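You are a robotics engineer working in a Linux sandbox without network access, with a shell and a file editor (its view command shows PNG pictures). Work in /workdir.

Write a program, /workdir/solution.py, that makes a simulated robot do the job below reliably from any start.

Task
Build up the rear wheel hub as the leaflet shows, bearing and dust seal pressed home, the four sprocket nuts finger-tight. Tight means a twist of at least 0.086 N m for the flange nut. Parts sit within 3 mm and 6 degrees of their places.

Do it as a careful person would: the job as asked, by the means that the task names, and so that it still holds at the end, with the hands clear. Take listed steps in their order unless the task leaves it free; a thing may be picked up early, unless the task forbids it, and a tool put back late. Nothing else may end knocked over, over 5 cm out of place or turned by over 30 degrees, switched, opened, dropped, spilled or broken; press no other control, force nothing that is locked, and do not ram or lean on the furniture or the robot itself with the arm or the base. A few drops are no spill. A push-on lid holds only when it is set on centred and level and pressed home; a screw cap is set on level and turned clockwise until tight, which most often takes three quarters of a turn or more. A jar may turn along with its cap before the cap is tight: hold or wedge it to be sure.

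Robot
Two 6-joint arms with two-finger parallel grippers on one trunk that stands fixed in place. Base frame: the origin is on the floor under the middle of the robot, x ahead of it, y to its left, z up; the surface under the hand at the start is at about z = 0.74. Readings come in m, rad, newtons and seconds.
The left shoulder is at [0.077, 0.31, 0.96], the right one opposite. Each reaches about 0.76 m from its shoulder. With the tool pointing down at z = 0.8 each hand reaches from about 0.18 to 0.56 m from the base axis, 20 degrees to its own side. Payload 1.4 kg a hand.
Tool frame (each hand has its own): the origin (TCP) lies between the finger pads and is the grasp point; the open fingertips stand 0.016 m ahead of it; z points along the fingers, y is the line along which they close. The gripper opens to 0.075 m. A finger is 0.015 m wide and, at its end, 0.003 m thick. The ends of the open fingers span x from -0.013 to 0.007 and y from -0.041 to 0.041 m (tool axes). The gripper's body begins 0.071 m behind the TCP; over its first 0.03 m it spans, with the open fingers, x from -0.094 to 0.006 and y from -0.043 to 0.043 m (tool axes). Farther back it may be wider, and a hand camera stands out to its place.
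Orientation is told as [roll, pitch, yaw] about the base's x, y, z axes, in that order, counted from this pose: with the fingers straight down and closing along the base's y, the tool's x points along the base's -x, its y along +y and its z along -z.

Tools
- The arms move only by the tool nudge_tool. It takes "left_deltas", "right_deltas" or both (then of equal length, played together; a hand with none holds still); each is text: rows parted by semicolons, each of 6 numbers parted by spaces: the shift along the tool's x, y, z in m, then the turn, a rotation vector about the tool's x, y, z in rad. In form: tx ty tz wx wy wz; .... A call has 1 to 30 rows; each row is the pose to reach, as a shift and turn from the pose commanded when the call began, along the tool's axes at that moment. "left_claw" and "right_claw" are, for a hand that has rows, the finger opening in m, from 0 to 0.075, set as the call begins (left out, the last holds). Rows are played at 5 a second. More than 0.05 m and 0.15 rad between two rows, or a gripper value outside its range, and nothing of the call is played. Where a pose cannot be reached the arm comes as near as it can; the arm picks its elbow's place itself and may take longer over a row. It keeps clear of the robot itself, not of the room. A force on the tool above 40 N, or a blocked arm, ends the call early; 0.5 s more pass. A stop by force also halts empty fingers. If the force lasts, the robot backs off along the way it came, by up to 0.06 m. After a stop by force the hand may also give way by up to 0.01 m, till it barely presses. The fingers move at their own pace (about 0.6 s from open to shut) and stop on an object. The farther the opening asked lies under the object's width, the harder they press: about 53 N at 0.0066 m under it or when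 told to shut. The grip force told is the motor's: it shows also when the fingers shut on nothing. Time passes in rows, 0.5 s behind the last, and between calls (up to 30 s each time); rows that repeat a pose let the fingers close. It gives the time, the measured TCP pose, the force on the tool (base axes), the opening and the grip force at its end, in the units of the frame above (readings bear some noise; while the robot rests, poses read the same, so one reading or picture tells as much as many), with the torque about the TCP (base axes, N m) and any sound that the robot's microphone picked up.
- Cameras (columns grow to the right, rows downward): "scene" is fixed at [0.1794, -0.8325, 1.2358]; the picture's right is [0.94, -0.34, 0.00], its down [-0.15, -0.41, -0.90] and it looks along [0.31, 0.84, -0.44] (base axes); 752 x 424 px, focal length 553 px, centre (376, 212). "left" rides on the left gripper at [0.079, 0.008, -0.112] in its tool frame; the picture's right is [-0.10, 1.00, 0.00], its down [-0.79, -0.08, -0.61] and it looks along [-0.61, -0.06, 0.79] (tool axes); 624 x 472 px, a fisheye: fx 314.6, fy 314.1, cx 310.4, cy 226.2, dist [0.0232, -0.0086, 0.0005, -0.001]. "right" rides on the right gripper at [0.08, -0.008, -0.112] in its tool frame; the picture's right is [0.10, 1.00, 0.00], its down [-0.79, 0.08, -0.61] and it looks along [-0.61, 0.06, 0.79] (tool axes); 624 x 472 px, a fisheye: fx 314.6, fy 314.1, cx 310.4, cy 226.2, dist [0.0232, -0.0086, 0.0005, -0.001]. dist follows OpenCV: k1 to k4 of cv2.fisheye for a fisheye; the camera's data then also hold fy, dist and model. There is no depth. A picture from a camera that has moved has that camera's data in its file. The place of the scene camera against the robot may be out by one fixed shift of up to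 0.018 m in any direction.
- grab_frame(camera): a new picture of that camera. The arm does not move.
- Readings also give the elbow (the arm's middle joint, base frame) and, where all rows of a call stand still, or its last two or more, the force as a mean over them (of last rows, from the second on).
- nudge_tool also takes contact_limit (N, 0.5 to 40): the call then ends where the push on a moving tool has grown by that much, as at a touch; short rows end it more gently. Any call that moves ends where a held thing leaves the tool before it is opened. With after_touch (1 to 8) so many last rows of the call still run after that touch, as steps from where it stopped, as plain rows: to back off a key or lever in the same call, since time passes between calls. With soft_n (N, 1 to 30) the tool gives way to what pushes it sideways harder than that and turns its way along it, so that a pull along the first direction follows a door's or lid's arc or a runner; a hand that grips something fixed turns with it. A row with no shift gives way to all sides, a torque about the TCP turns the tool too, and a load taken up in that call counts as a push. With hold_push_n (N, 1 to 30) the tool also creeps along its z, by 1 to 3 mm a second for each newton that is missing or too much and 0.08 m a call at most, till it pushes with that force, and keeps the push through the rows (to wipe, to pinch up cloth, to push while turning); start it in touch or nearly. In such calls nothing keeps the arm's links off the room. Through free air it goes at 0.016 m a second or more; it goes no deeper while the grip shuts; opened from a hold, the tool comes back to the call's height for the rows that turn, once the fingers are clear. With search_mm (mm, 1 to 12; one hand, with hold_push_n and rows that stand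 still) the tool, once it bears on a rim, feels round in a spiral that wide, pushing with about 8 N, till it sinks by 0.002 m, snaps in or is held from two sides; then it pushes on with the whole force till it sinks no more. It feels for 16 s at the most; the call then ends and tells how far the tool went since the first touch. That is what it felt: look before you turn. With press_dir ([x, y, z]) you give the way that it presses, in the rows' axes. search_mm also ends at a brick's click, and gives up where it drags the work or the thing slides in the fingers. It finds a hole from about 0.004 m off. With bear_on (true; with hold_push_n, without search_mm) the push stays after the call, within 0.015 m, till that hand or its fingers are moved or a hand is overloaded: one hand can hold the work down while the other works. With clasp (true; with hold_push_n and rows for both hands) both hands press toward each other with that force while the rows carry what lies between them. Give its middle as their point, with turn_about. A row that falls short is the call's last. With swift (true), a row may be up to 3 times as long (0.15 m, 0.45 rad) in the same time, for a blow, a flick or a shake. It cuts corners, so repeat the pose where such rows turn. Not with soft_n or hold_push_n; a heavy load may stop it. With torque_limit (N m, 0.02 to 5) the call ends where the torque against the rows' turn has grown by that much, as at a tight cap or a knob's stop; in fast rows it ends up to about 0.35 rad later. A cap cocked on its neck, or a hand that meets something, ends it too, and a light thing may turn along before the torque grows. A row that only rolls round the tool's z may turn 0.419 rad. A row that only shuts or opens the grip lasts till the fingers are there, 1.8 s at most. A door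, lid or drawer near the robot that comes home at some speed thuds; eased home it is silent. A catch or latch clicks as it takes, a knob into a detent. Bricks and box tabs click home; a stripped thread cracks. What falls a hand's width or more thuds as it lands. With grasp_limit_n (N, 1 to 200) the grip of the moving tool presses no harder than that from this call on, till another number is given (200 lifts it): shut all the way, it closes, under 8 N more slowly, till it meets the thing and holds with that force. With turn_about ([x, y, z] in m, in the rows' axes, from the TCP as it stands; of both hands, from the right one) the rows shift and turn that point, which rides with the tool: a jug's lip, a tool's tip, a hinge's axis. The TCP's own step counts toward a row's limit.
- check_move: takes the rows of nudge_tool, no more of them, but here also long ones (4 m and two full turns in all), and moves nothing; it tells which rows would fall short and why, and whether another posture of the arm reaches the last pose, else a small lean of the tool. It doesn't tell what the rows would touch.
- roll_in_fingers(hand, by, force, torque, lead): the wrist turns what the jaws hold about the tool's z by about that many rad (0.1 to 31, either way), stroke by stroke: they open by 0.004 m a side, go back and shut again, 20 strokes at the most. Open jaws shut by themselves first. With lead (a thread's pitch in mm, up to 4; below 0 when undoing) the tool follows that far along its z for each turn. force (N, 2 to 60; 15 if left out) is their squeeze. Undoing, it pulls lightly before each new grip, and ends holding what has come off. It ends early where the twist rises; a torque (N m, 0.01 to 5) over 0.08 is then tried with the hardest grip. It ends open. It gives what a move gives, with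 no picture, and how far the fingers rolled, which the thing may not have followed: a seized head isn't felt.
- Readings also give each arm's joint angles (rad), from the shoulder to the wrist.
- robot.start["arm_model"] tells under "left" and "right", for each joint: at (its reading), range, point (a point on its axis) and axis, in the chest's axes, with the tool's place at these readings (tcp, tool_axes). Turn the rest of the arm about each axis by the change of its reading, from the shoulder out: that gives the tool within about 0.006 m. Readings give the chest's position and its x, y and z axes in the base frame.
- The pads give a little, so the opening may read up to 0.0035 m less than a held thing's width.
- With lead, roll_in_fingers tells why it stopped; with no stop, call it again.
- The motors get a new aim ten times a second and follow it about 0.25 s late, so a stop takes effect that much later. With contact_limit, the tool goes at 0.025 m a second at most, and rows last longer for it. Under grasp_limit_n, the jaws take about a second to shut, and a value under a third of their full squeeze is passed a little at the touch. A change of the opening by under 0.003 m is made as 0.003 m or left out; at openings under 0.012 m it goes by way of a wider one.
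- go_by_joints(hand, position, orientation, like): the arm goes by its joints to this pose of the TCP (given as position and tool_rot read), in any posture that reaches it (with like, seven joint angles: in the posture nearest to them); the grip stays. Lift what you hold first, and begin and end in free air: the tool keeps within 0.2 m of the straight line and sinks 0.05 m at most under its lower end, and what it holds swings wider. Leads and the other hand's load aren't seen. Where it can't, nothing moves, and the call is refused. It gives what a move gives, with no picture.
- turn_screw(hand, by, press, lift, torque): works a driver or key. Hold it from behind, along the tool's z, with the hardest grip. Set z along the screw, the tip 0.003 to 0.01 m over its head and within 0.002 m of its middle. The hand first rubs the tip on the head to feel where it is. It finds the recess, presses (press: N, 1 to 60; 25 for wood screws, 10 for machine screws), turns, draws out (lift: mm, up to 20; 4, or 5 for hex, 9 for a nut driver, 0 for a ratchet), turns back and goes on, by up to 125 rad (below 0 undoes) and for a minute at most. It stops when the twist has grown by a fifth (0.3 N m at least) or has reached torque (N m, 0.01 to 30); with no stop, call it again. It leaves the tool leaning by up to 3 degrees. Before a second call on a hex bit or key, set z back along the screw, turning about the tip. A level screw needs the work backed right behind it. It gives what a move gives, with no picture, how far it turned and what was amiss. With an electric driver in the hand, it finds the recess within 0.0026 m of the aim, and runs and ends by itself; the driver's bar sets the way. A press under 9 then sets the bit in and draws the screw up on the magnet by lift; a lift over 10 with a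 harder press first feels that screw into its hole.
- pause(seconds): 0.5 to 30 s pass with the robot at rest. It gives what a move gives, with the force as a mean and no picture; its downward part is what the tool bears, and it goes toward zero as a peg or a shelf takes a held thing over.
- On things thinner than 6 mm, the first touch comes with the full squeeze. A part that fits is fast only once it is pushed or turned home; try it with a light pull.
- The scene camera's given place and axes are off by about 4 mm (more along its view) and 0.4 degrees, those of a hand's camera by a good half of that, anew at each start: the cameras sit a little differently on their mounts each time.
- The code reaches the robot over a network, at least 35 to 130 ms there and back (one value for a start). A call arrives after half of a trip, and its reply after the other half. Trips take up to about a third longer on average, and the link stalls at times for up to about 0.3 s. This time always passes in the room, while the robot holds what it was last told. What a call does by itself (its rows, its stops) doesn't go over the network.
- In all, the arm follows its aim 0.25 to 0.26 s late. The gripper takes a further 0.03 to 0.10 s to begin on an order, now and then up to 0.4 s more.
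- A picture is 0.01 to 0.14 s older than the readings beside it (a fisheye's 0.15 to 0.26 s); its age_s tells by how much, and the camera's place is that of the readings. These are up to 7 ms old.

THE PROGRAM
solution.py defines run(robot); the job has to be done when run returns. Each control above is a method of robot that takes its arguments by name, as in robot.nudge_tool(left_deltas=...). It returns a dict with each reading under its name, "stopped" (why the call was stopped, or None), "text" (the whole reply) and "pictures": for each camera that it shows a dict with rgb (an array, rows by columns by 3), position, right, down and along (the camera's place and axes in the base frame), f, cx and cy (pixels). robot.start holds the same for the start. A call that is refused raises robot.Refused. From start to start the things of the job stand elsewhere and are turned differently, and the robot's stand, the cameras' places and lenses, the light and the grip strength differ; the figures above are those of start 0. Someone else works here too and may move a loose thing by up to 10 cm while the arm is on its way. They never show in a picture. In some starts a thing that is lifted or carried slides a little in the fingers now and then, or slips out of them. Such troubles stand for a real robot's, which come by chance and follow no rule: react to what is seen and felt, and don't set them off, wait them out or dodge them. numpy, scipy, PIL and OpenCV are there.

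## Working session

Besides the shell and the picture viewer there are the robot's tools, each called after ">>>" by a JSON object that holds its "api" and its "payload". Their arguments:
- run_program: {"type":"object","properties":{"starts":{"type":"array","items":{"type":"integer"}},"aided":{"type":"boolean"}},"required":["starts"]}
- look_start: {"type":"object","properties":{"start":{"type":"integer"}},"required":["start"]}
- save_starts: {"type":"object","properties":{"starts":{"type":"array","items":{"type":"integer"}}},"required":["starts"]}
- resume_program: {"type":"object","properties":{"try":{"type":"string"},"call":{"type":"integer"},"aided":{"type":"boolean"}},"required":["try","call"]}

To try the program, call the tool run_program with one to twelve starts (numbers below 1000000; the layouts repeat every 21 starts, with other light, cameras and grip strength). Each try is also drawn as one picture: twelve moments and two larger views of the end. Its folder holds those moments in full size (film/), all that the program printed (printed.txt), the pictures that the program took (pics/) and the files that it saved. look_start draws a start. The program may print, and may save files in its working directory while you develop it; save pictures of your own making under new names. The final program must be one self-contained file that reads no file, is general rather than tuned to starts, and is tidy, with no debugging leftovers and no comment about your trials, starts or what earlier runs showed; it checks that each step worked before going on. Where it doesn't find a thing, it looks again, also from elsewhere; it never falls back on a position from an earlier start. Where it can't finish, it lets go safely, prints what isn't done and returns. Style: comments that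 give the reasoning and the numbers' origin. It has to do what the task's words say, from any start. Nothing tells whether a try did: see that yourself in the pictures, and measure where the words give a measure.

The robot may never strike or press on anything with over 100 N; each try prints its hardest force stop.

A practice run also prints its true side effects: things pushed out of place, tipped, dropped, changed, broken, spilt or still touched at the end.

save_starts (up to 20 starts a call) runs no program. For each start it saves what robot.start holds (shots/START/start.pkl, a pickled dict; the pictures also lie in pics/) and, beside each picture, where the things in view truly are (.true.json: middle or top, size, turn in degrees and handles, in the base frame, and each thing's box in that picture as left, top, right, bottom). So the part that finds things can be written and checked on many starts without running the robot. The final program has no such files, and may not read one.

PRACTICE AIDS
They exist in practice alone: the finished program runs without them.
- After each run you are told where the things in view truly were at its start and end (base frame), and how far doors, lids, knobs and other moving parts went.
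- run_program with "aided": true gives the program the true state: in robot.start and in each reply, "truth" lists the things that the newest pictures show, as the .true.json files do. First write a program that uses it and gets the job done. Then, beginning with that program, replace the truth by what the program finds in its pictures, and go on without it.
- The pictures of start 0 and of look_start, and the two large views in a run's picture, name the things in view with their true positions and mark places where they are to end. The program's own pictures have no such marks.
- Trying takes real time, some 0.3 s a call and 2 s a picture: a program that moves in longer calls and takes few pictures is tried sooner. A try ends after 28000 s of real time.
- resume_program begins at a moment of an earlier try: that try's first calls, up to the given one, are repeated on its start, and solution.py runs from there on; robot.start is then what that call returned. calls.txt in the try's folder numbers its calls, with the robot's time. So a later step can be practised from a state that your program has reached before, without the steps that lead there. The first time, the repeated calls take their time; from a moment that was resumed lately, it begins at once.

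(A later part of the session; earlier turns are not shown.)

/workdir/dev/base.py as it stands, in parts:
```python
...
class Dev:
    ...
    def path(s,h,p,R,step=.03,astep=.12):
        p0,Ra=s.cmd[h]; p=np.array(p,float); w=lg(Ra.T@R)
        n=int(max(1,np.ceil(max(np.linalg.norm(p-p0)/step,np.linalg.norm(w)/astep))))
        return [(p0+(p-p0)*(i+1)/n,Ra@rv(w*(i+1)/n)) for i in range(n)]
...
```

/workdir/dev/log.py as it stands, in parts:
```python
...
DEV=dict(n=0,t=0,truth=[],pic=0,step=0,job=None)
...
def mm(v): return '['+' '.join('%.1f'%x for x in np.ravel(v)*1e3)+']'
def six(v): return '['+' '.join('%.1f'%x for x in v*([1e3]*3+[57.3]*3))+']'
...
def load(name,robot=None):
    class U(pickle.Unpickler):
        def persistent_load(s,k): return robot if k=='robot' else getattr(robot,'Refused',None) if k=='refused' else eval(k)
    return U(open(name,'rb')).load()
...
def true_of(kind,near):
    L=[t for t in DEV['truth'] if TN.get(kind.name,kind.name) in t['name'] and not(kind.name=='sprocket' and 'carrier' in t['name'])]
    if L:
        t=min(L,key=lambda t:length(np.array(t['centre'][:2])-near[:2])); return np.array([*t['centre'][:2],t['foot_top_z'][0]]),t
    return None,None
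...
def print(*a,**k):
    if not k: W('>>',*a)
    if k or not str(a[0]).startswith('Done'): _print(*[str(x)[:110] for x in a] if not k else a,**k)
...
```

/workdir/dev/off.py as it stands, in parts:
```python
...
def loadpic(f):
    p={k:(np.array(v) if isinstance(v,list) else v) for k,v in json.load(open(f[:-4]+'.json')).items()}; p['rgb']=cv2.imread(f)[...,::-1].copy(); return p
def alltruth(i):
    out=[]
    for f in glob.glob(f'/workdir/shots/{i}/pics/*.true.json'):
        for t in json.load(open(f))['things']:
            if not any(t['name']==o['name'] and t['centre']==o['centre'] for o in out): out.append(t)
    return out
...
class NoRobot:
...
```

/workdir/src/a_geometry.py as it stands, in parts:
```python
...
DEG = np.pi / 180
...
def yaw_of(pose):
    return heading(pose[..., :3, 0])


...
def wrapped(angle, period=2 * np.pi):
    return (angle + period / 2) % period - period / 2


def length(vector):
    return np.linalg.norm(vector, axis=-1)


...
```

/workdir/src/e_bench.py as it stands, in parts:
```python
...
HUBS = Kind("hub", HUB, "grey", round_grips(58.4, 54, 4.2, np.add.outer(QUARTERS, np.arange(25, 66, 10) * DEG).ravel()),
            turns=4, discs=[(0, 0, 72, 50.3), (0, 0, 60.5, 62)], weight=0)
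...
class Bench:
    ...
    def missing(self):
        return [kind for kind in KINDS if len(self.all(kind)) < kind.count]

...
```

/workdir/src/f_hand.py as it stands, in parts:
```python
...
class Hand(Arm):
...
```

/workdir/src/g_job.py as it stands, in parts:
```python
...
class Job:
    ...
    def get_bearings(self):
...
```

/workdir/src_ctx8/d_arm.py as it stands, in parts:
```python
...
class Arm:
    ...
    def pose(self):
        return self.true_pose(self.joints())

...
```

>>> {"api": "run_program", "payload": {"starts": [24,26,27,28,29,30,32,33,34,36,37,38], "aided": true}}

```text
start 24: the program ran to its end; ended at 3694 s after 2076 calls; force stops 0; side effects: none; picture: runs/041_start24/film.png
truly, at the start (base frame, m): rear wheel hub middle [0.648, 0.053, 0.771], turned -172.0 degrees; black distance tube middle [0.511, 0.258, 0.757], turned 60.0 degrees; rubber damper middle [0.687, 0.422, 0.751], turned 26.0 degrees; rubber damper middle [0.513, 0.17, 0.751], turned 8.0 degrees; rubber damper middle [0.606, 0.227, 0.751], turned -144.0 degrees; rubber damper middle [0.555, 0.368, 0.751], turned 145.0 degrees; sprocket carrier middle [0.468, -0.155, 0.761], turned 86.0 degrees; chain sprocket middle [0.663, -0.239, 0.75], turned -74.0 degrees; silver axle collar middle [0.742, 0.25, 0.751], turned 21.0 degrees; wheel bearing middle [0.475, 0.078, 0.746], turned -12.0 degrees; green dust seal middle [0.441, 0.205, 0.744], turned 75.0 degrees; flange nut middle [0.528, -0.247, 0.746], turned 128.0 degrees; flange nut middle [0.464, 0.018, 0.746], turned -167.0 degrees; flange nut middle [0.762, 0.066, 0.746], turned 103.0 degrees; flange nut middle [0.535, -0.349, 0.746], turned -96.0 degrees
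truly, at the end (base frame, m): rear wheel hub middle [0.454, -0.18, 0.771], turned -174.0 degrees; sprocket carrier middle [0.454, -0.18, 0.806], turned 95.0 degrees; chain sprocket middle [0.454, -0.181, 0.813], turned 5.0 degrees; silver axle collar middle [0.417, -0.02, 0.751], turned 50.0 degrees; green dust seal middle [0.475, -0.04, 0.744], turned -2.0 degrees; flange nut middle [0.488, -0.21, 0.822], turned -145.0 degrees; flange nut middle [0.425, -0.215, 0.822], turned -13.0 degrees; flange nut middle [0.762, 0.066, 0.746], turned 103.0 degrees; flange nut middle [0.42, -0.151, 0.822], turned 41.0 degrees
Setback: the hub isn't where it was
Setback: the sprocket slipped out of the fingers
Setback: the sprocket doesn't go in
Setback: the nut isn't where it was
Setback: the nut isn't where it was
Setback: no way to bring the nut
Setback: no way to bring the nut
Setback: no way to bring the nut
Setback: no way to bring the nut
Setback: no way to bring the nut
Setback: no way to bring the nut
Setback: no way to bring the nut
Not done: nut 4 t=3694

start 26: the program ran to its end; ended at 2221 s after 1047 calls; force stops 0; side effects: none; picture: runs/041_start26/film.png
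truly, at the start (base frame, m): rear wheel hub middle [0.563, 0.045, 0.771], turned -100.0 degrees; black distance tube middle [0.474, 0.208, 0.757], turned 139.0 degrees; rubber damper middle [0.624, 0.205, 0.751], turned 102.0 degrees; rubber damper middle [0.406, 0.164, 0.751], turned 101.0 degrees; rubber damper middle [0.696, 0.095, 0.751], turned 26.0 degrees; rubber damper middle [0.6, 0.433, 0.751], turned -124.0 degrees; sprocket carrier middle [0.479, -0.159, 0.761], turned -100.0 degrees; chain sprocket middle [0.658, -0.178, 0.752], turned -76.0 degrees; silver axle collar middle [0.738, 0.333, 0.751], turned 35.0 degrees; wheel bearing middle [0.431, -0.049, 0.746], turned 113.0 degrees; green dust seal middle [0.396, 0.058, 0.744], turned 120.0 degrees; flange nut middle [0.375, -0.26, 0.746], turned 37.0 degrees; flange nut middle [0.5, -0.335, 0.746], turned -115.0 degrees; flange nut middle [0.464, -0.252, 0.746], turned 73.0 degrees; flange nut middle [0.425, -0.265, 0.746], turned -15.0 degrees
truly, at the end (base frame, m): rear wheel hub middle [0.419, -0.082, 0.771], turned -101.0 degrees; sprocket carrier middle [0.418, -0.082, 0.806], turned -102.0 degrees; chain sprocket middle [0.418, -0.081, 0.813], turned -102.0 degrees; silver axle collar middle [0.418, -0.081, 0.826], turned 13.0 degrees; green dust seal middle [0.418, -0.082, 0.819], turned 62.0 degrees; flange nut middle [0.393, -0.044, 0.822], turned 117.0 degrees; flange nut middle [0.38, -0.106, 0.822], turned -9.0 degrees; flange nut middle [0.456, -0.057, 0.822], turned 171.0 degrees; flange nut middle [0.443, -0.119, 0.822], turned 48.0 degrees
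ALL DONE t=2220

start 27: the program did not end by itself; ended at 108 s after 57 calls; force stops 0; side effects: none; picture: runs/041_start27/film.png
truly, at the start (base frame, m): rear wheel hub middle [0.583, -0.114, 0.771], turned -94.0 degrees; black distance tube middle [0.366, -0.111, 0.757], turned 47.0 degrees; rubber damper middle [0.45, -0.005, 0.751], turned -163.0 degrees; rubber damper middle [0.428, 0.191, 0.751], turned -27.0 degrees; rubber damper middle [0.565, 0.26, 0.751], turned -85.0 degrees; rubber damper middle [0.668, 0.102, 0.751], turned -152.0 degrees; sprocket carrier middle [0.414, -0.286, 0.761], turned -80.0 degrees; chain sprocket middle [0.653, -0.325, 0.752], turned -70.0 degrees; silver axle collar middle [0.578, 0.096, 0.751], turned -24.0 degrees; wheel bearing middle [0.404, -0.175, 0.746], turned 101.0 degrees; green dust seal middle [0.548, -0.311, 0.744], turned -120.0 degrees; flange nut middle [0.482, -0.427, 0.746], turned -109.0 degrees; flange nut middle [0.402, -0.561, 0.746], turned 136.0 degrees; flange nut middle [0.657, -0.467, 0.746], turned -170.0 degrees; flange nut middle [0.434, -0.389, 0.746], turned 2.0 degrees
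truly, at the end (base frame, m): rear wheel hub middle [0.583, -0.114, 0.771], turned -94.0 degrees; black distance tube middle [0.366, -0.111, 0.757], turned 47.0 degrees; rubber damper middle [0.45, -0.005, 0.751], turned -163.0 degrees; rubber damper middle [0.428, 0.191, 0.751], turned -27.0 degrees; rubber damper middle [0.565, 0.26, 0.751], turned -85.0 degrees; rubber damper middle [0.668, 0.102, 0.751], turned -152.0 degrees; sprocket carrier middle [0.414, -0.286, 0.761], turned -80.0 degrees; chain sprocket middle [0.653, -0.325, 0.752], turned -70.0 degrees; silver axle collar middle [0.578, 0.096, 0.751], turned -24.0 degrees; wheel bearing middle [0.404, -0.175, 0.746], turned 101.0 degrees; green dust seal middle [0.548, -0.311, 0.744], turned -120.0 degrees; flange nut middle [0.482, -0.427, 0.746], turned -109.0 degrees; flange nut middle [0.402, -0.561, 0.746], turned 136.0 degrees; flange nut middle [0.657, -0.467, 0.746], turned -170.0 degrees; flange nut middle [0.434, -0.389, 0.746], turned 2.0 degrees; rear hub leaflet middle [0.839, -0.125, 0.873], turned -90.0 degrees

start 28: the program ran to its end; ended at 2032 s after 999 calls; force stops 0; side effects: none; picture: runs/041_start28/film.png
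truly, at the start (base frame, m): rear wheel hub middle [0.456, 0.002, 0.771], turned -49.0 degrees; black distance tube middle [0.651, 0.215, 0.757], turned 11.0 degrees; rubber damper middle [0.426, 0.172, 0.751], turned -13.0 degrees; rubber damper middle [0.524, 0.166, 0.751], turned -96.0 degrees; rubber damper middle [0.413, 0.34, 0.751], turned -56.0 degrees; rubber damper middle [0.53, 0.293, 0.751], turned 18.0 degrees; sprocket carrier middle [0.419, -0.186, 0.761], turned -91.0 degrees; chain sprocket middle [0.601, -0.226, 0.752], turned -74.0 degrees; silver axle collar middle [0.341, 0.247, 0.751], turned 116.0 degrees; wheel bearing middle [0.344, 0.165, 0.746], turned 66.0 degrees; green dust seal middle [0.638, -0.009, 0.744], turned 171.0 degrees; flange nut middle [0.309, -0.195, 0.746], turned -132.0 degrees; flange nut middle [0.489, -0.392, 0.746], turned 112.0 degrees; flange nut middle [0.669, -0.371, 0.746], turned 69.0 degrees; flange nut middle [0.491, -0.345, 0.746], turned -158.0 degrees
truly, at the end (base frame, m): rear wheel hub middle [0.374, -0.033, 0.771], turned -48.0 degrees; sprocket carrier middle [0.374, -0.033, 0.806], turned -48.0 degrees; chain sprocket middle [0.374, -0.033, 0.813], turned 42.0 degrees; silver axle collar middle [0.373, -0.032, 0.826], turned 52.0 degrees; green dust seal middle [0.374, -0.033, 0.819], turned -166.0 degrees; flange nut middle [0.419, -0.035, 0.822], turned -159.0 degrees; flange nut middle [0.371, -0.078, 0.822], turned -119.0 degrees; flange nut middle [0.329, -0.03, 0.822], turned -173.0 degrees; flange nut middle [0.376, 0.012, 0.822], turned -57.0 degrees
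ALL DONE t=2032

start 29: the program ran to its end; ended at 2145 s after 1030 calls; force stops 0; side effects: none; picture: runs/041_start29/film.png
truly, at the start (base frame, m): rear wheel hub middle [0.408, 0.049, 0.771], turned 76.0 degrees; black distance tube middle [0.423, 0.185, 0.757], turned 95.0 degrees; rubber damper middle [0.599, 0.015, 0.751], turned 154.0 degrees; rubber damper middle [0.515, 0.296, 0.751], turned -38.0 degrees; rubber damper middle [0.401, 0.263, 0.751], turned -138.0 degrees; rubber damper middle [0.432, 0.401, 0.751], turned 84.0 degrees; sprocket carrier middle [0.405, -0.147, 0.761], turned -116.0 degrees; chain sprocket middle [0.607, -0.18, 0.752], turned -76.0 degrees; silver axle collar middle [0.609, 0.217, 0.751], turned -43.0 degrees; wheel bearing middle [0.339, 0.361, 0.746], turned 94.0 degrees; green dust seal middle [0.559, 0.115, 0.744], turned -140.0 degrees; flange nut middle [0.581, -0.308, 0.746], turned 69.0 degrees; flange nut middle [0.337, -0.383, 0.746], turned 22.0 degrees; flange nut middle [0.529, 0.03, 0.746], turned -83.0 degrees; flange nut middle [0.515, -0.316, 0.746], turned -1.0 degrees
truly, at the end (base frame, m): rear wheel hub middle [0.374, -0.04, 0.771], turned 73.0 degrees; sprocket carrier middle [0.375, -0.039, 0.806], turned -107.0 degrees; chain sprocket middle [0.375, -0.04, 0.813], turned 73.0 degrees; silver axle collar middle [0.374, -0.039, 0.826], turned -76.0 degrees; green dust seal middle [0.375, -0.039, 0.819], turned 131.0 degrees; flange nut middle [0.415, -0.019, 0.822], turned 116.0 degrees; flange nut middle [0.354, 0.0, 0.822], turned 120.0 degrees; flange nut middle [0.335, -0.06, 0.822], turned -63.0 degrees; flange nut middle [0.396, -0.079, 0.822], turned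 111.0 degrees
Setback: the tube isn't where it was
ALL DONE t=2145

start 30: the program ran to its end; ended at 2015 s after 947 calls; force stops 0; side effects: none; picture: runs/041_start30/film.png
truly, at the start (base frame, m): rear wheel hub middle [0.492, 0.044, 0.771], turned -77.0 degrees; black distance tube middle [0.5, 0.329, 0.757], turned -3.0 degrees; rubber damper middle [0.413, 0.34, 0.751], turned -30.0 degrees; rubber damper middle [0.511, 0.264, 0.751], turned 13.0 degrees; rubber damper middle [0.304, 0.1, 0.751], turned -17.0 degrees; rubber damper middle [0.589, 0.341, 0.751], turned -16.0 degrees; sprocket carrier middle [0.369, -0.232, 0.761], turned -2.0 degrees; chain sprocket middle [0.576, -0.163, 0.752], turned -71.0 degrees; silver axle collar middle [0.592, 0.162, 0.751], turned -18.0 degrees; wheel bearing middle [0.425, 0.22, 0.746], turned 38.0 degrees; green dust seal middle [0.632, 0.039, 0.744], turned 80.0 degrees; flange nut middle [0.352, -0.023, 0.746], turned 39.0 degrees; flange nut middle [0.493, -0.35, 0.746], turned 142.0 degrees; flange nut middle [0.393, -0.336, 0.746], turned -130.0 degrees; flange nut middle [0.413, -0.119, 0.746], turned -59.0 degrees
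truly, at the end (base frame, m): rear wheel hub middle [0.371, -0.055, 0.771], turned -76.0 degrees; sprocket carrier middle [0.37, -0.056, 0.806], turned 13.0 degrees; chain sprocket middle [0.371, -0.056, 0.813], turned -167.0 degrees; silver axle collar middle [0.37, -0.055, 0.826], turned -49.0 degrees; green dust seal middle [0.37, -0.056, 0.819], turned 97.0 degrees; flange nut middle [0.346, -0.094, 0.822], turned 114.0 degrees; flange nut middle [0.332, -0.032, 0.822], turned -111.0 degrees; flange nut middle [0.409, -0.08, 0.822], turned -70.0 degrees; flange nut middle [0.394, -0.018, 0.822], turned 0.0 degrees
ALL DONE t=2015

start 32: the program ran to its end; ended at 2084 s after 998 calls; force stops 0; side effects: none; picture: runs/041_start32/film.png
truly, at the start (base frame, m): rear wheel hub middle [0.508, -0.08, 0.771], turned -90.0 degrees; black distance tube middle [0.4, -0.163, 0.757], turned 32.0 degrees; rubber damper middle [0.52, 0.056, 0.751], turned -167.0 degrees; rubber damper middle [0.408, 0.14, 0.751], turned 155.0 degrees; rubber damper middle [0.338, -0.02, 0.751], turned 149.0 degrees; rubber damper middle [0.647, 0.271, 0.751], turned 32.0 degrees; sprocket carrier middle [0.381, -0.263, 0.761], turned 93.0 degrees; chain sprocket middle [0.603, -0.275, 0.752], turned -70.0 degrees; silver axle collar middle [0.422, 0.035, 0.751], turned 16.0 degrees; wheel bearing middle [0.494, 0.135, 0.746], turned 3.0 degrees; green dust seal middle [0.595, 0.187, 0.744], turned 48.0 degrees; flange nut middle [0.361, -0.389, 0.746], turned -169.0 degrees; flange nut middle [0.407, -0.086, 0.746], turned -38.0 degrees; flange nut middle [0.446, -0.455, 0.746], turned -176.0 degrees; flange nut middle [0.566, -0.562, 0.746], turned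 31.0 degrees
truly, at the end (base frame, m): rear wheel hub middle [0.379, -0.062, 0.771], turned -91.0 degrees; sprocket carrier middle [0.377, -0.062, 0.806], turned 89.0 degrees; chain sprocket middle [0.377, -0.062, 0.813], turned -92.0 degrees; silver axle collar middle [0.377, -0.062, 0.826], turned -167.0 degrees; green dust seal middle [0.377, -0.062, 0.819], turned -17.0 degrees; flange nut middle [0.344, -0.093, 0.822], turned -69.0 degrees; flange nut middle [0.346, -0.03, 0.822], turned 62.0 degrees; flange nut middle [0.41, -0.031, 0.822], turned -70.0 degrees; flange nut middle [0.408, -0.095, 0.822], turned 109.0 degrees
Setback: the collar isn't where it was
Setback: the collar isn't where it was
Setback: the collar isn't where it was
Setback: the collar isn't where it was
Setback: the collar isn't where it was
ALL DONE t=2084

start 33: the program ran to its end; ended at 1968 s after 943 calls; force stops 0; side effects: none; picture: runs/041_start33/film.png
truly, at the start (base frame, m): rear wheel hub middle [0.515, -0.136, 0.771], turned 0.0 degrees; black distance tube middle [0.495, 0.17, 0.757], turned -121.0 degrees; rubber damper middle [0.504, 0.047, 0.751], turned -16.0 degrees; rubber damper middle [0.345, 0.073, 0.751], turned 144.0 degrees; rubber damper middle [0.36, -0.046, 0.751], turned -76.0 degrees; rubber damper middle [0.603, 0.21, 0.751], turned 172.0 degrees; sprocket carrier middle [0.437, -0.292, 0.761], turned -92.0 degrees; chain sprocket middle [0.607, -0.327, 0.752], turned -75.0 degrees; silver axle collar middle [0.444, 0.086, 0.751], turned -162.0 degrees; wheel bearing middle [0.587, -0.003, 0.746], turned 175.0 degrees; green dust seal middle [0.487, 0.295, 0.744], turned -102.0 degrees; flange nut middle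 [0.4, -0.146, 0.746], turned 159.0 degrees; flange nut middle [0.484, -0.414, 0.746], turned 128.0 degrees; flange nut middle [0.423, -0.396, 0.746], turned -158.0 degrees; flange nut middle [0.365, -0.434, 0.746], turned 149.0 degrees
truly, at the end (base frame, m): rear wheel hub middle [0.383, -0.042, 0.771], turned 0.0 degrees; sprocket carrier middle [0.384, -0.042, 0.805], turned -91.0 degrees; chain sprocket middle [0.384, -0.043, 0.813], turned -91.0 degrees; silver axle collar middle [0.383, -0.042, 0.826], turned 104.0 degrees; green dust seal middle [0.384, -0.042, 0.819], turned 146.0 degrees; flange nut middle [0.416, -0.011, 0.822], turned 115.0 degrees; flange nut middle [0.351, -0.073, 0.822], turned -110.0 degrees; flange nut middle [0.353, -0.009, 0.822], turned -55.0 degrees; flange nut middle [0.415, -0.074, 0.822], turned -121.0 degrees
ALL DONE t=1968

start 34: the program ran to its end; ended at 2270 s after 1125 calls; force stops 0; side effects: none; picture: runs/041_start34/film.png
truly, at the start (base frame, m): rear wheel hub middle [0.671, 0.026, 0.771], turned -178.0 degrees; black distance tube middle [0.447, 0.062, 0.757], turned -25.0 degrees; rubber damper middle [0.539, 0.187, 0.751], turned -172.0 degrees; rubber damper middle [0.477, 0.268, 0.751], turned -82.0 degrees; rubber damper middle [0.693, 0.194, 0.751], turned 100.0 degrees; rubber damper middle [0.756, 0.315, 0.751], turned -160.0 degrees; sprocket carrier middle [0.525, -0.174, 0.761], turned -87.0 degrees; chain sprocket middle [0.703, -0.175, 0.752], turned -70.0 degrees; silver axle collar middle [0.615, 0.317, 0.751], turned 51.0 degrees; wheel bearing middle [0.448, 0.116, 0.746], turned 55.0 degrees; green dust seal middle [0.498, 0.009, 0.744], turned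 0.0 degrees; flange nut middle [0.459, -0.065, 0.746], turned -103.0 degrees; flange nut middle [0.455, -0.309, 0.746], turned 27.0 degrees; flange nut middle [0.498, -0.077, 0.746], turned -84.0 degrees; flange nut middle [0.525, -0.32, 0.746], turned -148.0 degrees
truly, at the end (base frame, m): rear wheel hub middle [0.46, -0.167, 0.771], turned -174.0 degrees; sprocket carrier middle [0.459, -0.166, 0.806], turned -85.0 degrees; chain sprocket middle [0.459, -0.166, 0.813], turned -85.0 degrees; silver axle collar middle [0.459, -0.166, 0.826], turned -29.0 degrees; green dust seal middle [0.459, -0.166, 0.819], turned -103.0 degrees; flange nut middle [0.493, -0.195, 0.822], turned -147.0 degrees; flange nut middle [0.43, -0.201, 0.822], turned 95.0 degrees; flange nut middle [0.424, -0.137, 0.822], turned -15.0 degrees; flange nut middle [0.488, -0.132, 0.822], turned -82.0 degrees
Setback: the hub isn't where it was
Setback: the sprocket slipped out of the fingers
Setback: the nut isn't where it was
Setback: the nut isn't where it was
ALL DONE t=2270

start 36: the program ran to its end; ended at 185 s after 91 calls; force stops 0; side effects: none; picture: runs/041_start36/film.png
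truly, at the start (base frame, m): rear wheel hub middle [0.473, -0.034, 0.771], turned 94.0 degrees; black distance tube middle [0.502, 0.077, 0.757], turned -131.0 degrees; rubber damper middle [0.337, 0.178, 0.751], turned -26.0 degrees; rubber damper middle [0.405, 0.385, 0.751], turned -45.0 degrees; rubber damper middle [0.471, 0.155, 0.751], turned 111.0 degrees; rubber damper middle [0.63, 0.334, 0.751], turned -106.0 degrees; sprocket carrier middle [0.371, -0.221, 0.761], turned -91.0 degrees; chain sprocket middle [0.553, -0.225, 0.752], turned -70.0 degrees; silver axle collar middle [0.382, 0.098, 0.751], turned 47.0 degrees; wheel bearing middle [0.528, 0.226, 0.746], turned 11.0 degrees; green dust seal middle [0.403, 0.28, 0.744], turned -32.0 degrees; flange nut middle [0.406, -0.379, 0.746], turned -167.0 degrees; flange nut middle [0.339, -0.365, 0.746], turned -174.0 degrees; flange nut middle [0.276, -0.188, 0.746], turned -127.0 degrees; flange nut middle [0.375, -0.304, 0.746], turned 0.0 degrees
truly, at the end (base frame, m): rear wheel hub middle [0.369, -0.018, 0.771], turned 96.0 degrees; black distance tube middle [0.502, 0.077, 0.757], turned -131.0 degrees; rubber damper middle [0.337, 0.178, 0.751], turned -26.0 degrees; rubber damper middle [0.405, 0.385, 0.751], turned -45.0 degrees; rubber damper middle [0.471, 0.155, 0.751], turned 111.0 degrees; rubber damper middle [0.63, 0.334, 0.751], turned -106.0 degrees; sprocket carrier middle [0.371, -0.221, 0.761], turned -91.0 degrees; chain sprocket middle [0.553, -0.225, 0.752], turned -70.0 degrees; silver axle collar middle [0.382, 0.098, 0.751], turned 47.0 degrees; wheel bearing middle [0.528, 0.226, 0.746], turned 11.0 degrees; green dust seal middle [0.403, 0.28, 0.744], turned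 -32.0 degrees; flange nut middle [0.406, -0.379, 0.746], turned -167.0 degrees; flange nut middle [0.339, -0.365, 0.746], turned -174.0 degrees; flange nut middle [0.276, -0.188, 0.746], turned -127.0 degrees; flange nut middle [0.375, -0.304, 0.746], turned 0.0 degrees
Setback: it found no way there; nothing moved
Setback: it found no way there; nothing moved
Setback: it found no way there; nothing moved
Setback: it found no way there; nothing moved
Setback: it found no way there; nothing moved
Setback: it found no way there; nothing moved
Setback: it found no way there; nothing moved
Setback: it found no way there; nothing moved
Setback: it found no way there; nothing moved
Setback: it found no way there; nothing moved
Setback: it found no way there; nothing moved
Setback: it found no way there; nothing moved
Setback: it found no way there; nothing moved
Setback: it found no way there; nothing moved
Not done: distance tube t=181

start 37: the program ran to its end; ended at 986 s after 495 calls; force stops 0; side effects: none; picture: runs/041_start37/film.png
truly, at the start (base frame, m): rear wheel hub middle [0.425, 0.011, 0.771], turned 167.0 degrees; black distance tube middle [0.333, 0.17, 0.757], turned -62.0 degrees; rubber damper middle [0.462, 0.2, 0.751], turned -113.0 degrees; rubber damper middle [0.698, 0.247, 0.751], turned -103.0 degrees; rubber damper middle [0.593, -0.018, 0.751], turned -162.0 degrees; rubber damper middle [0.573, 0.345, 0.751], turned -156.0 degrees; sprocket carrier middle [0.434, -0.245, 0.761], turned -90.0 degrees; chain sprocket middle [0.603, -0.275, 0.752], turned -70.0 degrees; silver axle collar middle [0.556, 0.232, 0.751], turned 3.0 degrees; wheel bearing middle [0.6, -0.132, 0.746], turned 169.0 degrees;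 green dust seal middle [0.568, 0.079, 0.744], turned -123.0 degrees; flange nut middle [0.33, -0.29, 0.746], turned -71.0 degrees; flange nut middle [0.406, -0.119, 0.746], turned 124.0 degrees; flange nut middle [0.502, -0.103, 0.746], turned 50.0 degrees; flange nut middle [0.469, -0.419, 0.746], turned 34.0 degrees
truly, at the end (base frame, m): rear wheel hub middle [0.35, -0.014, 0.771], turned 165.0 degrees; rubber damper middle [0.331, 0.018, 0.789], turned 121.0 degrees; rubber damper middle [0.698, 0.247, 0.751], turned -103.0 degrees; rubber damper middle [0.593, -0.018, 0.751], turned -162.0 degrees; rubber damper middle [0.318, -0.033, 0.789], turned -150.0 degrees; sprocket carrier middle [0.434, -0.245, 0.761], turned -90.0 degrees; chain sprocket middle [0.603, -0.275, 0.752], turned -70.0 degrees; silver axle collar middle [0.556, 0.232, 0.751], turned 3.0 degrees; wheel bearing middle [0.35, -0.014, 0.796], turned -170.0 degrees; green dust seal middle [0.568, 0.079, 0.744], turned -123.0 degrees; flange nut middle [0.33, -0.29, 0.746], turned -71.0 degrees; flange nut middle [0.406, -0.119, 0.746], turned 124.0 degrees; flange nut middle [0.502, -0.103, 0.746], turned 50.0 degrees; flange nut middle [0.469, -0.419, 0.746], turned 34.0 degrees
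truly, parts that move: light switch rocker turns from -7 (shut) to 7 (open) degrees: 7 at the start, 7 to 7 on the way, 7 at the end
Setback: no pose to look from
Setback: no tube is to be found
Setback: no pose to look from
Setback: the hub isn't where it was
Setback: the damper isn't where it was
Setback: the damper isn't where it was
Setback: the damper isn't where it was
Setback: the damper isn't where it was
Setback: the damper isn't where it was
Setback: the damper isn't where it was
Setback: the damper isn't where it was
Not done: damper 3 t=986

start 38: the program ran to its end; ended at 1915 s after 914 calls; force stops 0; side effects: none; picture: runs/041_start38/film.png
truly, at the start (base frame, m): rear wheel hub middle [0.529, -0.029, 0.771], turned -94.0 degrees; black distance tube middle [0.352, 0.038, 0.757], turned 138.0 degrees; rubber damper middle [0.403, 0.332, 0.751], turned -169.0 degrees; rubber damper middle [0.488, 0.417, 0.751], turned 47.0 degrees; rubber damper middle [0.559, 0.128, 0.751], turned 177.0 degrees; rubber damper middle [0.455, 0.169, 0.751], turned 90.0 degrees; sprocket carrier middle [0.385, -0.195, 0.761], turned -84.0 degrees; chain sprocket middle [0.598, -0.228, 0.752], turned -73.0 degrees; silver axle collar middle [0.341, 0.1, 0.751], turned -39.0 degrees; wheel bearing middle [0.623, 0.349, 0.746], turned 123.0 degrees; green dust seal middle [0.511, 0.278, 0.744], turned 65.0 degrees; flange nut middle [0.633, -0.385, 0.746], turned 48.0 degrees; flange nut middle [0.368, -0.074, 0.746], turned -75.0 degrees; flange nut middle [0.441, -0.347, 0.746], turned -116.0 degrees; flange nut middle [0.406, -0.419, 0.746], turned -163.0 degrees
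truly, at the end (base frame, m): rear wheel hub middle [0.374, -0.031, 0.771], turned -93.0 degrees; sprocket carrier middle [0.374, -0.029, 0.806], turned -93.0 degrees; chain sprocket middle [0.375, -0.029, 0.813], turned -93.0 degrees; silver axle collar middle [0.374, -0.029, 0.826], turned -56.0 degrees; green dust seal middle [0.374, -0.029, 0.819], turned 55.0 degrees; flange nut middle [0.404, -0.063, 0.822], turned 120.0 degrees; flange nut middle [0.341, -0.06, 0.822], turned 6.0 degrees; flange nut middle [0.344, 0.004, 0.822], turned 16.0 degrees; flange nut middle [0.408, 0.001, 0.822], turned -73.0 degrees
ALL DONE t=1915
```

```bash
cd /workdir; echo ---27; tail -5 runs/041_start27/log.txt | cut -c1-250; cat runs/041_start27/printed.txt | tail -20; tail -3 runs/041_start27/calls.txt; ls -la --time-style=full-iso runs/041_start27 | head -20; echo ---36; grep -vE 'patch|circle' runs/041_start36/log.txt | cut -c1-250 | head -30
```

```text
---27
#49 t92 circle left 0.7067 [0.6 -0.2 -0.3 -0.1 -0.2 -0.2]
#51 t96 circle left 0.704 [1.0 2.3 0.9 0.3 -0.1 0.3]
#53 t100 circle left 0.7404 [2.6 0.8 0.9 0.1 -0.4 0.3]
#55 t104 circle left 0.694 [1.2 1.5 -0.3 0.2 -0.1 0.0]
#57 t108 circle left 0.6635 [1.1 -0.7 0.6 -0.4 -0.4 -0.0]
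55 103.7 s grab_frame
56 107.6 s nudge_tool
57 107.6 s grab_frame
total 1456
drwxr-xr-x   4 agent agent    4096 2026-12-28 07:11:33.212067965 +0000 .
drwxr-xr-x 124 agent agent    4096 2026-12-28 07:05:21.532052288 +0000 ..
-rw-r--r--   1 agent agent    1191 1970-01-01 00:00:00.000000000 +0000 calls.txt
drwxr-xr-x   2 agent agent    4096 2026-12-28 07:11:32.524067936 +0000 film
-rw-r--r--   1 agent agent 1350030 1970-01-01 00:00:00.000000000 +0000 film.png
-rw-r--r--   1 agent agent     901 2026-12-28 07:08:15.364059620 +0000 log.txt
drwxr-xr-x   2 agent agent    4096 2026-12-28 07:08:09.535658928 +0000 pics
-rw-r--r--   1 agent agent       0 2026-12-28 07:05:05.016761149 +0000 printed.txt
-rw-r--r--   1 agent agent  114463 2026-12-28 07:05:04.680051577 +0000 solution.py
---36
#57 t116 cal [   2.659   25.852  711.148 1333.781] 56
#57 t116 missing ['damper', 'bearing', 'tube', 'collar'] (np.float64(-0.20250000000001056), np.float64(0.19499999999998097), array([0.004, 0.632]))
#57 t116 >> Done: finding the parts
#57 t116 CHECKPOINT 1
#57 t116 site [ 0.345 -0.03 ] 0.21 [ 0.45  -0.034]
#57 t116 drag hub right lean 0.00 cost 0.04 [449.9 -34.2] -> [338.0 -29.7]
#65 t162 sight hub m 0.60 moved [0.3 -0.1 1.2 0.0 0.0 -0.3] z 1.2
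#65 t162 miss [0.9 -0.4 -0.0 -0.1 -0.1 -0.2]
#67 t165 grip w4.8 m 0.63 off [1.8 2.0 0.4 0.8 -0.2 0.7]
#73 t176 sight hub m 0.63 moved [-0.8 -2.1 1.5 0.0 0.0 0.1] z 1.5
#73 t176 >> Done: drawing the hub near
#73 t176 CHECKPOINT 2
#76 t181   said: right hand out of reach, approached as far as the arm can: row 12 (row 12: the arm would meet the robot's body; short by 0.009 m and 0.035 rad)
#77 t181 find tube [ 0.2   -0.315] ['damper', 'bearing', 'tube', 'collar']
#77 t181 REFUSED go_by_joints it found no way there; nothing moved
#77 t181 >> Setback: it found no way there; nothing moved
#77 t181 REFUSED go_by_joints it found no way there; nothing moved
#77 t181 >> Setback: it found no way there; nothing moved
#77 t181 REFUSED go_by_joints it found no way there; nothing moved
#77 t181 >> Setback: it found no way there; nothing moved
#77 t181 REFUSED go_by_joints it found no way there; nothing moved
#77 t181 >> Setback: it found no way there; nothing moved
#77 t181 REFUSED go_by_joints it found no way there; nothing moved
#77 t181 >> Setback: it found no way there; nothing moved
#77 t181 REFUSED go_by_joints it found no way there; nothing moved
#77 t181 >> Setback: it found no way there; nothing moved
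#77 t181 REFUSED go_by_joints it found no way there; nothing moved
#77 t181 >> Setback: it found no way there; nothing moved
#77 t181 REFUSED go_by_joints it found no way there; nothing moved
#77 t181 >> Setback: it found no way there; nothing moved
```

```bash
cd /workdir; echo ---37; grep -vE 'patch|circle|gauge|miss ' runs/041_start37/log.txt | cut -c1-200 | head -110
```

```text
---37
#57 t114 cal [   4.509   19.704  870.881 4380.391] 61
#57 t114 missing ['bearing', 'tube', 'collar'] (np.float64(-0.2700000000000091), np.float64(0.09249999999998315), array([-0.078,  0.675]))
#57 t114 >> Done: finding the parts
#57 t114 CHECKPOINT 1
#57 t114 site [ 0.335 -0.025] 0.1443 [0.401 0.003]
#57 t114 drag hub right lean 0.00 cost 0.05 [401.3 3.4] -> [328.6 -27.8]
#67 t161 grip w4.4 m 0.62 off [1.4 -1.6 1.2 0.0 0.0 -0.2]
#73 t171 sight hub m 0.58 moved [1.2 0.5 3.7 0.0 0.0 0.1] z 3.7
#73 t171 >> Done: drawing the hub near
#73 t171 CHECKPOINT 2
#77 t177 find tube [ 0.888 -0.305] ['bearing', 'tube', 'collar']
#79 t180 find tube [ 0.903 -0.413] ['bearing', 'tube', 'collar']
#81 t184 find tube [ 0.913 -0.508] ['bearing', 'tube', 'collar']
#83 t188 find tube [ 0.915 -0.565] ['bearing', 'tube', 'collar']
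#85 t192 find tube [ 0.903 -0.465] ['bearing', 'tube', 'collar']
#85 t192 >> Setback: no pose to look from
#87 t196 find tube [ 0.89  -0.348] ['bearing', 'tube', 'collar']
#89 t200 find tube [ 0.7 -0.6] ['bearing', 'tube', 'collar']
#91 t205 find tube [ 0.525 -0.7  ] ['bearing', 'tube', 'collar']
#93 t208 find tube [ 0.573 -0.7  ] ['bearing', 'tube', 'collar']
#96 t216 find tube [0.4  0.52] ['bearing', 'tube', 'collar']
#98 t219 find tube [0.32 0.47] ['bearing', 'tube']
#100 t224 sight damper m 0.37 moved [0.0 0.0 -0.9 0.5 -0.1 0.0] z -0.9
#100 t224 find tube [0.483 0.172] ['tube']
#103 t233 sight bearing m 0.18 moved [0.0 0.0 -1.1 -0.0 -0.1 -0.0] z -1.1
#103 t233 find tube [ 0.573 -0.073] ['bearing', 'tube']
#106 t242 find tube [0.673 0.5  ] ['bearing', 'tube']
#108 t246 find tube [0.888 0.262] ['tube']
#110 t249 find tube [0.66  0.237] ['tube']
#112 t253 find tube [0.81  0.485] ['tube']
#114 t257 find tube [0.893 0.345] ['tube']
#116 t260 find tube [0.868 0.18 ] ['tube']
#118 t264 find tube [0.905 0.44 ] ['tube']
#120 t268 find tube [0.86 0.12] ['tube']
#122 t270 find tube [0.893 0.145] ['tube']
#124 t273 find tube [0.905 0.21 ] ['tube']
#126 t277 find tube [0.763 0.49 ] ['tube']
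#128 t280 find tube [0.865 0.477] ['tube']
#130 t284 find tube [0.898 0.392] ['tube']
#133 t291 find tube [ 0.4 -0.6] ['tube']
#135 t295 find tube [ 0.55 -0.6 ] ['tube']
#138 t302 find tube [0.55 0.52] ['tube']
#138 t302 >> Setback: no tube is to be found
#141 t309 find tube [ 0.533 -0.7  ] ['tube']
#143 t312 find tube [ 0.7 -0.6] ['tube']
#145 t315 find tube [ 0.9   -0.463] ['tube']
#147 t318 find tube [ 0.925 -0.578] ['tube']
#149 t322 find tube [ 0.573 -0.7  ] ['tube']
#149 t322 >> Setback: no pose to look from
#151 t327 find tube [ 0.888 -0.325] ['tube']
#153 t330 find tube [ 0.898 -0.393] ['tube']
#155 t333 find tube [ 0.913 -0.515] ['tube']
#158 t340 find tube [0.4  0.52] ['tube']
#160 t344 find tube [0.32 0.47] ['tube']
#162 t348 sight damper m 0.38 moved [0.0 0.0 -0.9 0.5 -0.1 0.0] z -0.9
#162 t348 find tube [0.485 0.172] ['tube']
#165 t357 find tube [ 0.573 -0.068] ['tube']
#168 t366 find tube [0.723 0.497] ['tube']
#170 t370 find tube [0.893 0.242] ['tube']
#172 t374 sight damper m 0.32 moved [0.0 0.0 -0.9 0.5 -0.1 0.0] z -0.9
#172 t374 identify damper [465.0 187.5] -> 0 [192. 143. -16.  -7. -20.   2.] [0.87, 0.84, 0.44, 0.46, 0.43, 0.49] TRUE ('[-3.0 12.5 0.0]', 0, 'h22')
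#172 t374 find tube [0.518 0.3  ] ['tube']
#174 t380 find tube [0.87  0.125] ['tube']
#176 t383 find tube [0.898 0.32 ] ['tube']
#178 t386 find tube [0.905 0.382] ['tube']
#180 t389 find tube [0.915 0.445] ['tube']
#182 t393 find tube [0.9   0.177] ['tube']
#185 t401 find tube [ 0.4 -0.6] ['tube']
#187 t404 find tube [ 0.55 -0.6 ] ['tube']
#190 t412 find tube [0.778 0.485] ['tube']
#192 t415 find tube [0.55 0.52] ['tube']
#194 t419 find tube [0.4  0.36] []
#194 t419 fetch tube left lean 0.00 cost 0.06 [330.7 174.2] -> [327.2 -29.3]
#196 t424   YAW ERROR -6.8
#196 t424   base m 0.76 [-3.5 16.6 -3.5 -0.3 -0.3 19.1]
#205 t440 grip w18.0 m 0.80 off [-0.5 0.1 -0.3 -0.2 -0.2 -5.5]
#209 t447   YAW ERROR -6.7
#211 t449   YAW ERROR -6.7
#214 t452   YAW ERROR -6.7
#214 t452 touch 0.5287
#216 t455   YAW ERROR -6.7
#218 t457   YAW ERROR -6.6
#220 t459   YAW ERROR -6.6
#222 t461   YAW ERROR -6.7
#224 t463   YAW ERROR -6.6
#227 t466   YAW ERROR -6.7
#232 t473   YAW ERROR -6.6
#232 t473 height tube 3.1 tilt 1.0 m 0.58 TRUE-est [0.2 -0.2 -3.1] h34
#236 t480 press 3 False [0.7 -0.6 -0.8 -0.6 -0.0 -0.1]
#237 t481 press 6 False [0.1 -0.8 -1.5 -0.5 0.1 -0.1]
#239 t482   YAW ERROR -6.7
#239 t482 tips 0.1351
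#244 t488   YAW ERROR -6.7
#244 t488 height tube 19.1 tilt 1.0 m 0.48 TRUE-est [0.3 0.0 -19.1] h34
#244 t488 >> Done: distance tube
#244 t488 CHECKPOINT 3
#245 t490 ferry bearing right lean 0.42 cost 0.72 [590.9 -123.2] -> [420.0 -380.0]
#250 t506 sight bearing m 0.73 moved [-2.2 -1.3 -0.2 0.0 0.0 -0.0] z -0.2
#250 t506 sight damper m 0.88 moved [-2.0 -0.4 -2.4 0.0 0.0 0.3] z -2.4
#256 t512 grip w35.8 m 0.58 off [1.2 0.5 -0.5 0.1 -0.1 -0.4]
#265 t528 fetch bearing right lean 0.00 cost 0.08 [421.6 -381.3] -> [323.3 -11.5]
#268 t533   YAW ERROR -7.7
#268 t533   base m 0.42 [20.0 -11.7 -21.5 -1.2 -3.9 -1.0]
#271 t544 sight nut m 0.79 moved [2.5 -0.6 0.5 0.0 0.0 -0.3] z 0.5
#277 t550 grip w35.6 m 0.64 off [-0.4 -0.0 0.4 0.4 -0.2 0.3]
#281 t558   YAW ERROR -6.3
#281 t558   base m 0.30 [-20.8 -3.4 14.6 0.0 9.2 1.3]
#281 t558 >> Setback: the hub isn't where it was
#295 t580   YAW ERROR 5.9
#295 t580   base m 0.81 [-15.6 -6.0 21.9 0.7 4.5 13.6]
```

```bash
cd /workdir; for s in 36 37 27; do echo --$s; grep -E 'circle|cal' runs/041_start$s/log.txt | cut -c1-120; done; grep -h ' cal ' runs/04[01]*/log.txt runs/038*/log.txt | cut -c1-80; free -m; ls runs/041_start36/pics | head -8; cat runs/041_start36/pics/$(ls runs/041_start36/pics | grep json | head -1)
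```

```text
--36
#26 t48 circle right 0.7151 [7.9 2.3 6.3 0.9 -2.1 -2.8]
#28 t52 circle right 0.7525 [-1.1 1.1 0.7 -0.1 -0.2 -6.7]
#30 t56 circle right 0.7543 [-1.3 -0.1 -1.5 0.3 -0.5 -7.3]
#32 t60 circle right 0.707 [-0.9 -1.3 0.7 -0.5 0.4 -1.4]
#34 t64 circle right 0.7104 [-1.1 -0.5 -0.9 -0.1 0.2 6.9]
#36 t69 circle right 0.7119 [0.3 1.1 0.7 0.5 0.4 -6.7]
#38 t73 circle right 0.7163 [1.1 -0.1 0.5 0.2 -0.1 -7.5]
#40 t76 circle right 0.7063 [0.1 1.2 0.3 0.3 -0.0 -7.0]
#43 t87 circle left 0.7163 [3.6 -7.0 -2.2 3.0 0.4 8.3]
#45 t91 circle left 0.722 [1.1 -1.5 -1.3 2.6 2.8 -4.8]
#47 t95 circle left 0.7113 [2.6 -2.2 1.2 -0.3 0.2 -7.4]
#49 t100 circle left 0.7293 [1.9 -0.8 0.6 -0.6 -1.1 5.2]
#51 t104 circle left 0.718 [-0.4 0.2 -3.5 0.7 -0.0 -3.1]
#53 t108 circle left 0.7199 [2.0 -1.7 1.0 -0.6 -0.3 -5.9]
#55 t112 circle left 0.7126 [0.4 -0.3 1.1 -0.4 -0.3 1.1]
#57 t116 circle left 0.7644 [0.2 -0.3 1.3 -0.3 -0.1 8.2]
#57 t116 cal [   2.659   25.852  711.148 1333.781] 56
--37
#26 t45 circle right 0.6923 [-22.0 5.3 2.5 1.7 1.1 3.5]
#28 t49 circle right 0.7325 [-0.0 -1.8 0.1 -0.0 0.1 -6.0]
#30 t53 circle right 0.7424 [-1.3 -0.4 -1.8 0.3 -0.3 -4.7]
#32 t57 circle right 0.7113 [0.7 -0.5 0.4 -0.2 0.2 -5.1]
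#34 t61 circle right 0.7083 [0.4 -0.3 0.2 -0.1 0.3 -1.5]
#36 t65 circle right 0.7182 [-0.9 1.6 -0.4 0.2 0.1 9.4]
#38 t69 circle right 0.7106 [0.7 -0.7 0.0 0.3 0.0 -7.3]
#40 t73 circle right 0.7214 [0.2 0.2 0.6 0.1 0.2 9.0]
#43 t84 circle left 0.7379 [-6.3 -6.3 -3.9 1.1 1.1 6.8]
#45 t89 circle left 0.7488 [-3.6 -1.6 0.4 1.1 1.6 0.1]
#47 t93 circle left 0.7378 [0.4 -2.4 -2.8 -0.4 0.1 0.2]
#49 t97 circle left 0.7483 [-0.4 -0.9 -0.2 -0.1 -0.1 7.5]
#51 t101 circle left 0.7351 [-0.1 -1.3 0.6 -0.0 -0.1 7.8]
#53 t105 circle left 0.7565 [2.0 -0.2 -0.1 0.2 -0.6 16.1]
#55 t109 circle left 0.7781 [1.7 -1.6 -0.3 -0.9 -0.8 14.3]
#57 t114 circle left 0.7714 [-0.4 -1.2 0.2 -0.2 -0.1 12.6]
#57 t114 cal [   4.509   19.704  870.881 4380.391] 61
--27
#26 t43 circle right 0.8094 [3.2 -1.1 -3.9 0.3 0.8 -0.0]
#28 t47 circle right 0.7751 [-0.4 0.0 0.0 -0.2 0.0 0.1]
#30 t50 circle right 0.7891 [-0.3 0.2 -0.7 -0.1 -0.1 0.1]
#32 t54 circle right 0.7856 [-0.1 0.4 1.0 -0.0 -0.2 0.1]
#34 t58 circle right 0.7699 [-0.1 -0.2 0.2 0.1 0.3 0.0]
#36 t62 circle right 0.7959 [-0.8 0.9 -0.2 0.0 0.1 0.1]
#38 t66 circle right 0.7794 [1.0 0.6 0.7 -0.0 -0.2 0.0]
#40 t69 circle right 0.7893 [0.2 -1.1 0.4 -0.1 -0.1 -0.1]
#43 t81 circle left 0.7481 [-20.4 6.4 -14.3 1.6 3.7 -1.5]
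#45 t85 circle left 0.6788 [1.0 1.0 -2.1 0.1 0.1 -0.1]
#47 t88 circle left 0.7253 [0.2 0.3 -0.0 0.0 0.1 -0.0]
#49 t92 circle left 0.7067 [0.6 -0.2 -0.3 -0.1 -0.2 -0.2]
#51 t96 circle left 0.704 [1.0 2.3 0.9 0.3 -0.1 0.3]
#53 t100 circle left 0.7404 [2.6 0.8 0.9 0.1 -0.4 0.3]
#55 t104 circle left 0.694 [1.2 1.5 -0.3 0.2 -0.1 0.0]
#57 t108 circle left 0.6635 [1.1 -0.7 0.6 -0.4 -0.4 -0.0]
#57 t106 cal [ 4.074  6.275  8.946 19.854] 78
#56 t108 cal [ 4.414  6.921  8.833 14.24 ] 77
#57 t109 cal [ 4.095  7.767 11.222 13.993] 77
#57 t104 cal [ 4.189  6.282  8.075 16.227] 78
#57 t111 cal [ 3.085  5.855  8.356 13.31 ] 76
#57 t108 cal [ 4.429  7.675 12.066 16.655] 78
#57 t107 cal [ 4.585  8.538 12.537 21.042] 78
#57 t110 cal [ 4.743  7.462 10.036 18.589] 78
#57 t113 cal [ 3.362  6.475 10.438 17.266] 76
#57 t112 cal [ 5.211  9.436 13.169 20.848] 78
#57 t113 cal [  4.963   9.454  13.38  967.559] 78
#57 t121 cal [   7.179   13.306   16.147 1061.152] 78
#57 t115 cal [   5.444    8.041   11.552 1563.666] 78
#57 t113 cal [ 4.557  9.005 11.738 25.101] 78
#57 t110 cal [ 3.963  6.874  9.952 21.698] 78
#57 t112 cal [ 4.299  7.661 10.26  19.254] 78
#57 t116 cal [   2.659   25.852  711.148 1333.781] 56
#57 t114 cal [   4.509   19.704  870.881 4380.391] 61
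#56 t110 cal [ 3.722  6.788 10.585 14.855] 78
#57 t107 cal [ 3.384  6.124  9.28  19.609] 78
#57 t106 cal [ 4.847  7.036 10.036 20.758] 76
#57 t110 cal [  4.249   6.558   9.907 635.725] 77
#56 t106 cal [ 5.28   6.689  9.525 16.063] 77
#57 t110 cal [ 4.887  7.717 12.584 18.07 ] 78
#57 t105 cal [ 4.101  5.781  8.371 13.174] 78
#57 t111 cal [ 3.013  6.085  9.089 16.664] 76
#57 t115 cal [ 5.171  8.707 13.481 17.844] 78
               total        used        free      shared  buff/cache   available
Mem:            3984         390        2890          13         959        3594
Swap:              0           0           0
000_left.json
000_left.png
000_right.json
000_right.png
000_scene.json
000_scene.png
006_left.json
006_left.png
{"position": [0.1864, 0.4681, 1.092], "right": [0.0965, 0.9952, 0.0154], "down": [0.7853, -0.0857, 0.6131], "along": [0.6114, -0.0471, -0.7898], "f": 314.6, "cx": 310.4, "cy": 226.2, "fy": 314.1, "dist": [0.0232, -0.0086, 0.0005, -0.001], "model": "fisheye", "age_s": 0.236}
```

>>> {"api": "save_starts", "payload": {"starts": [24,26,27,28,29,30,32,33,34,36,37,38]}}

```text
shots/24: start.pkl, pics/000_scene.true.json, pics/000_right.true.json, pics/000_left.true.json
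shots/26: start.pkl, pics/000_scene.true.json, pics/000_right.true.json, pics/000_left.true.json
shots/27: start.pkl, pics/000_scene.true.json, pics/000_right.true.json, pics/000_left.true.json
shots/28: start.pkl, pics/000_scene.true.json, pics/000_right.true.json, pics/000_left.true.json
shots/29: start.pkl, pics/000_scene.true.json, pics/000_right.true.json, pics/000_left.true.json
shots/30: start.pkl, pics/000_scene.true.json, pics/000_right.true.json, pics/000_left.true.json
shots/32: start.pkl, pics/000_scene.true.json, pics/000_right.true.json, pics/000_left.true.json
shots/33: start.pkl, pics/000_scene.true.json, pics/000_right.true.json, pics/000_left.true.json
shots/34: start.pkl, pics/000_scene.true.json, pics/000_right.true.json, pics/000_left.true.json
shots/36: start.pkl, pics/000_scene.true.json, pics/000_right.true.json, pics/000_left.true.json
shots/37: start.pkl, pics/000_scene.true.json, pics/000_right.true.json, pics/000_left.true.json
shots/38: start.pkl, pics/000_scene.true.json, pics/000_right.true.json, pics/000_left.true.json
```

```bash
cd /workdir/dev; dmesg 2>/dev/null | tail -3; cat /sys/fs/cgroup/memory.events /sys/fs/cgroup/memory.max 2>/dev/null; cat > t45.py <<'EOF'
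from off import *
import resource,os
run=sys.argv[1]; s=int(run.split('start')[-1]); V=len(sys.argv)>2
pics=[f for f in sorted(glob.glob(f'/workdir/runs/{run}/pics/*.png'),key=lambda f:int(os.path.basename(f).split('_')[0])) if '/000_' not in f]
class FR:
    start=pickle.load(open(f'/workdir/shots/{s}/start.pkl','rb')); Refused=NoRobot.Refused
    def grab_frame(camera):
        f=pics.pop(0); assert camera in f,(camera,f); return dict(pictures={camera:loadpic(f)})
def travel(self,pose,claw=None,rest=1):
    if claw: self.readings[self.side+'_grip_width']=claw
Hand.travel=travel; Hand.park=lambda s:None
out=[]
def LOG(tag,*a):
    if tag=='circle': V and print(tag,a[0],'%.2f'%a[1],six(a[2])); out.append(a[2][5]/DEG)
    if tag=='cal': print(s,'cal',np.round(a[0],1),a[1],'yaws',np.round(out).astype(int),end=' ')
J=Job(FR); t=time.process_time(); J.get_bearings()
T=alltruth(s); E=[]
for p in J.bench.parts:
    DEV['truth']=T; q,tt=true_of(p.kind,p.pose[:3,3])
    if q is not None: E.append(q[:2]-p.pose[:2,3])
    if p.kind is HUBS: hy=wrapped(yaw_of(p.pose)-tt['yaw']*DEG,np.pi/2)/DEG
E=np.array(E); print('hub yaw err %.1f'%hy,'mean',mm(np.median(E,0)),'max dev %.1f'%(1e3*length(E-np.median(E,0)).max()),'missing',[k.name for k in J.bench.missing()],'cpu %.0f'%(time.process_time()-t),'MB',resource.getrusage(0).ru_maxrss//1024)
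EOF
export OMP_NUM_THREADS=1; (python t45.py 041_start27 & python t45.py 041_start36; wait)
```

```text
hub yaw err 0.1 mean [-18.5 1.7] max dev 4.5 missing [] cpu 47 MB 378
hub yaw err 44.2 mean [0.8 1.0] max dev 7.1 missing [] cpu 50 MB 381
```

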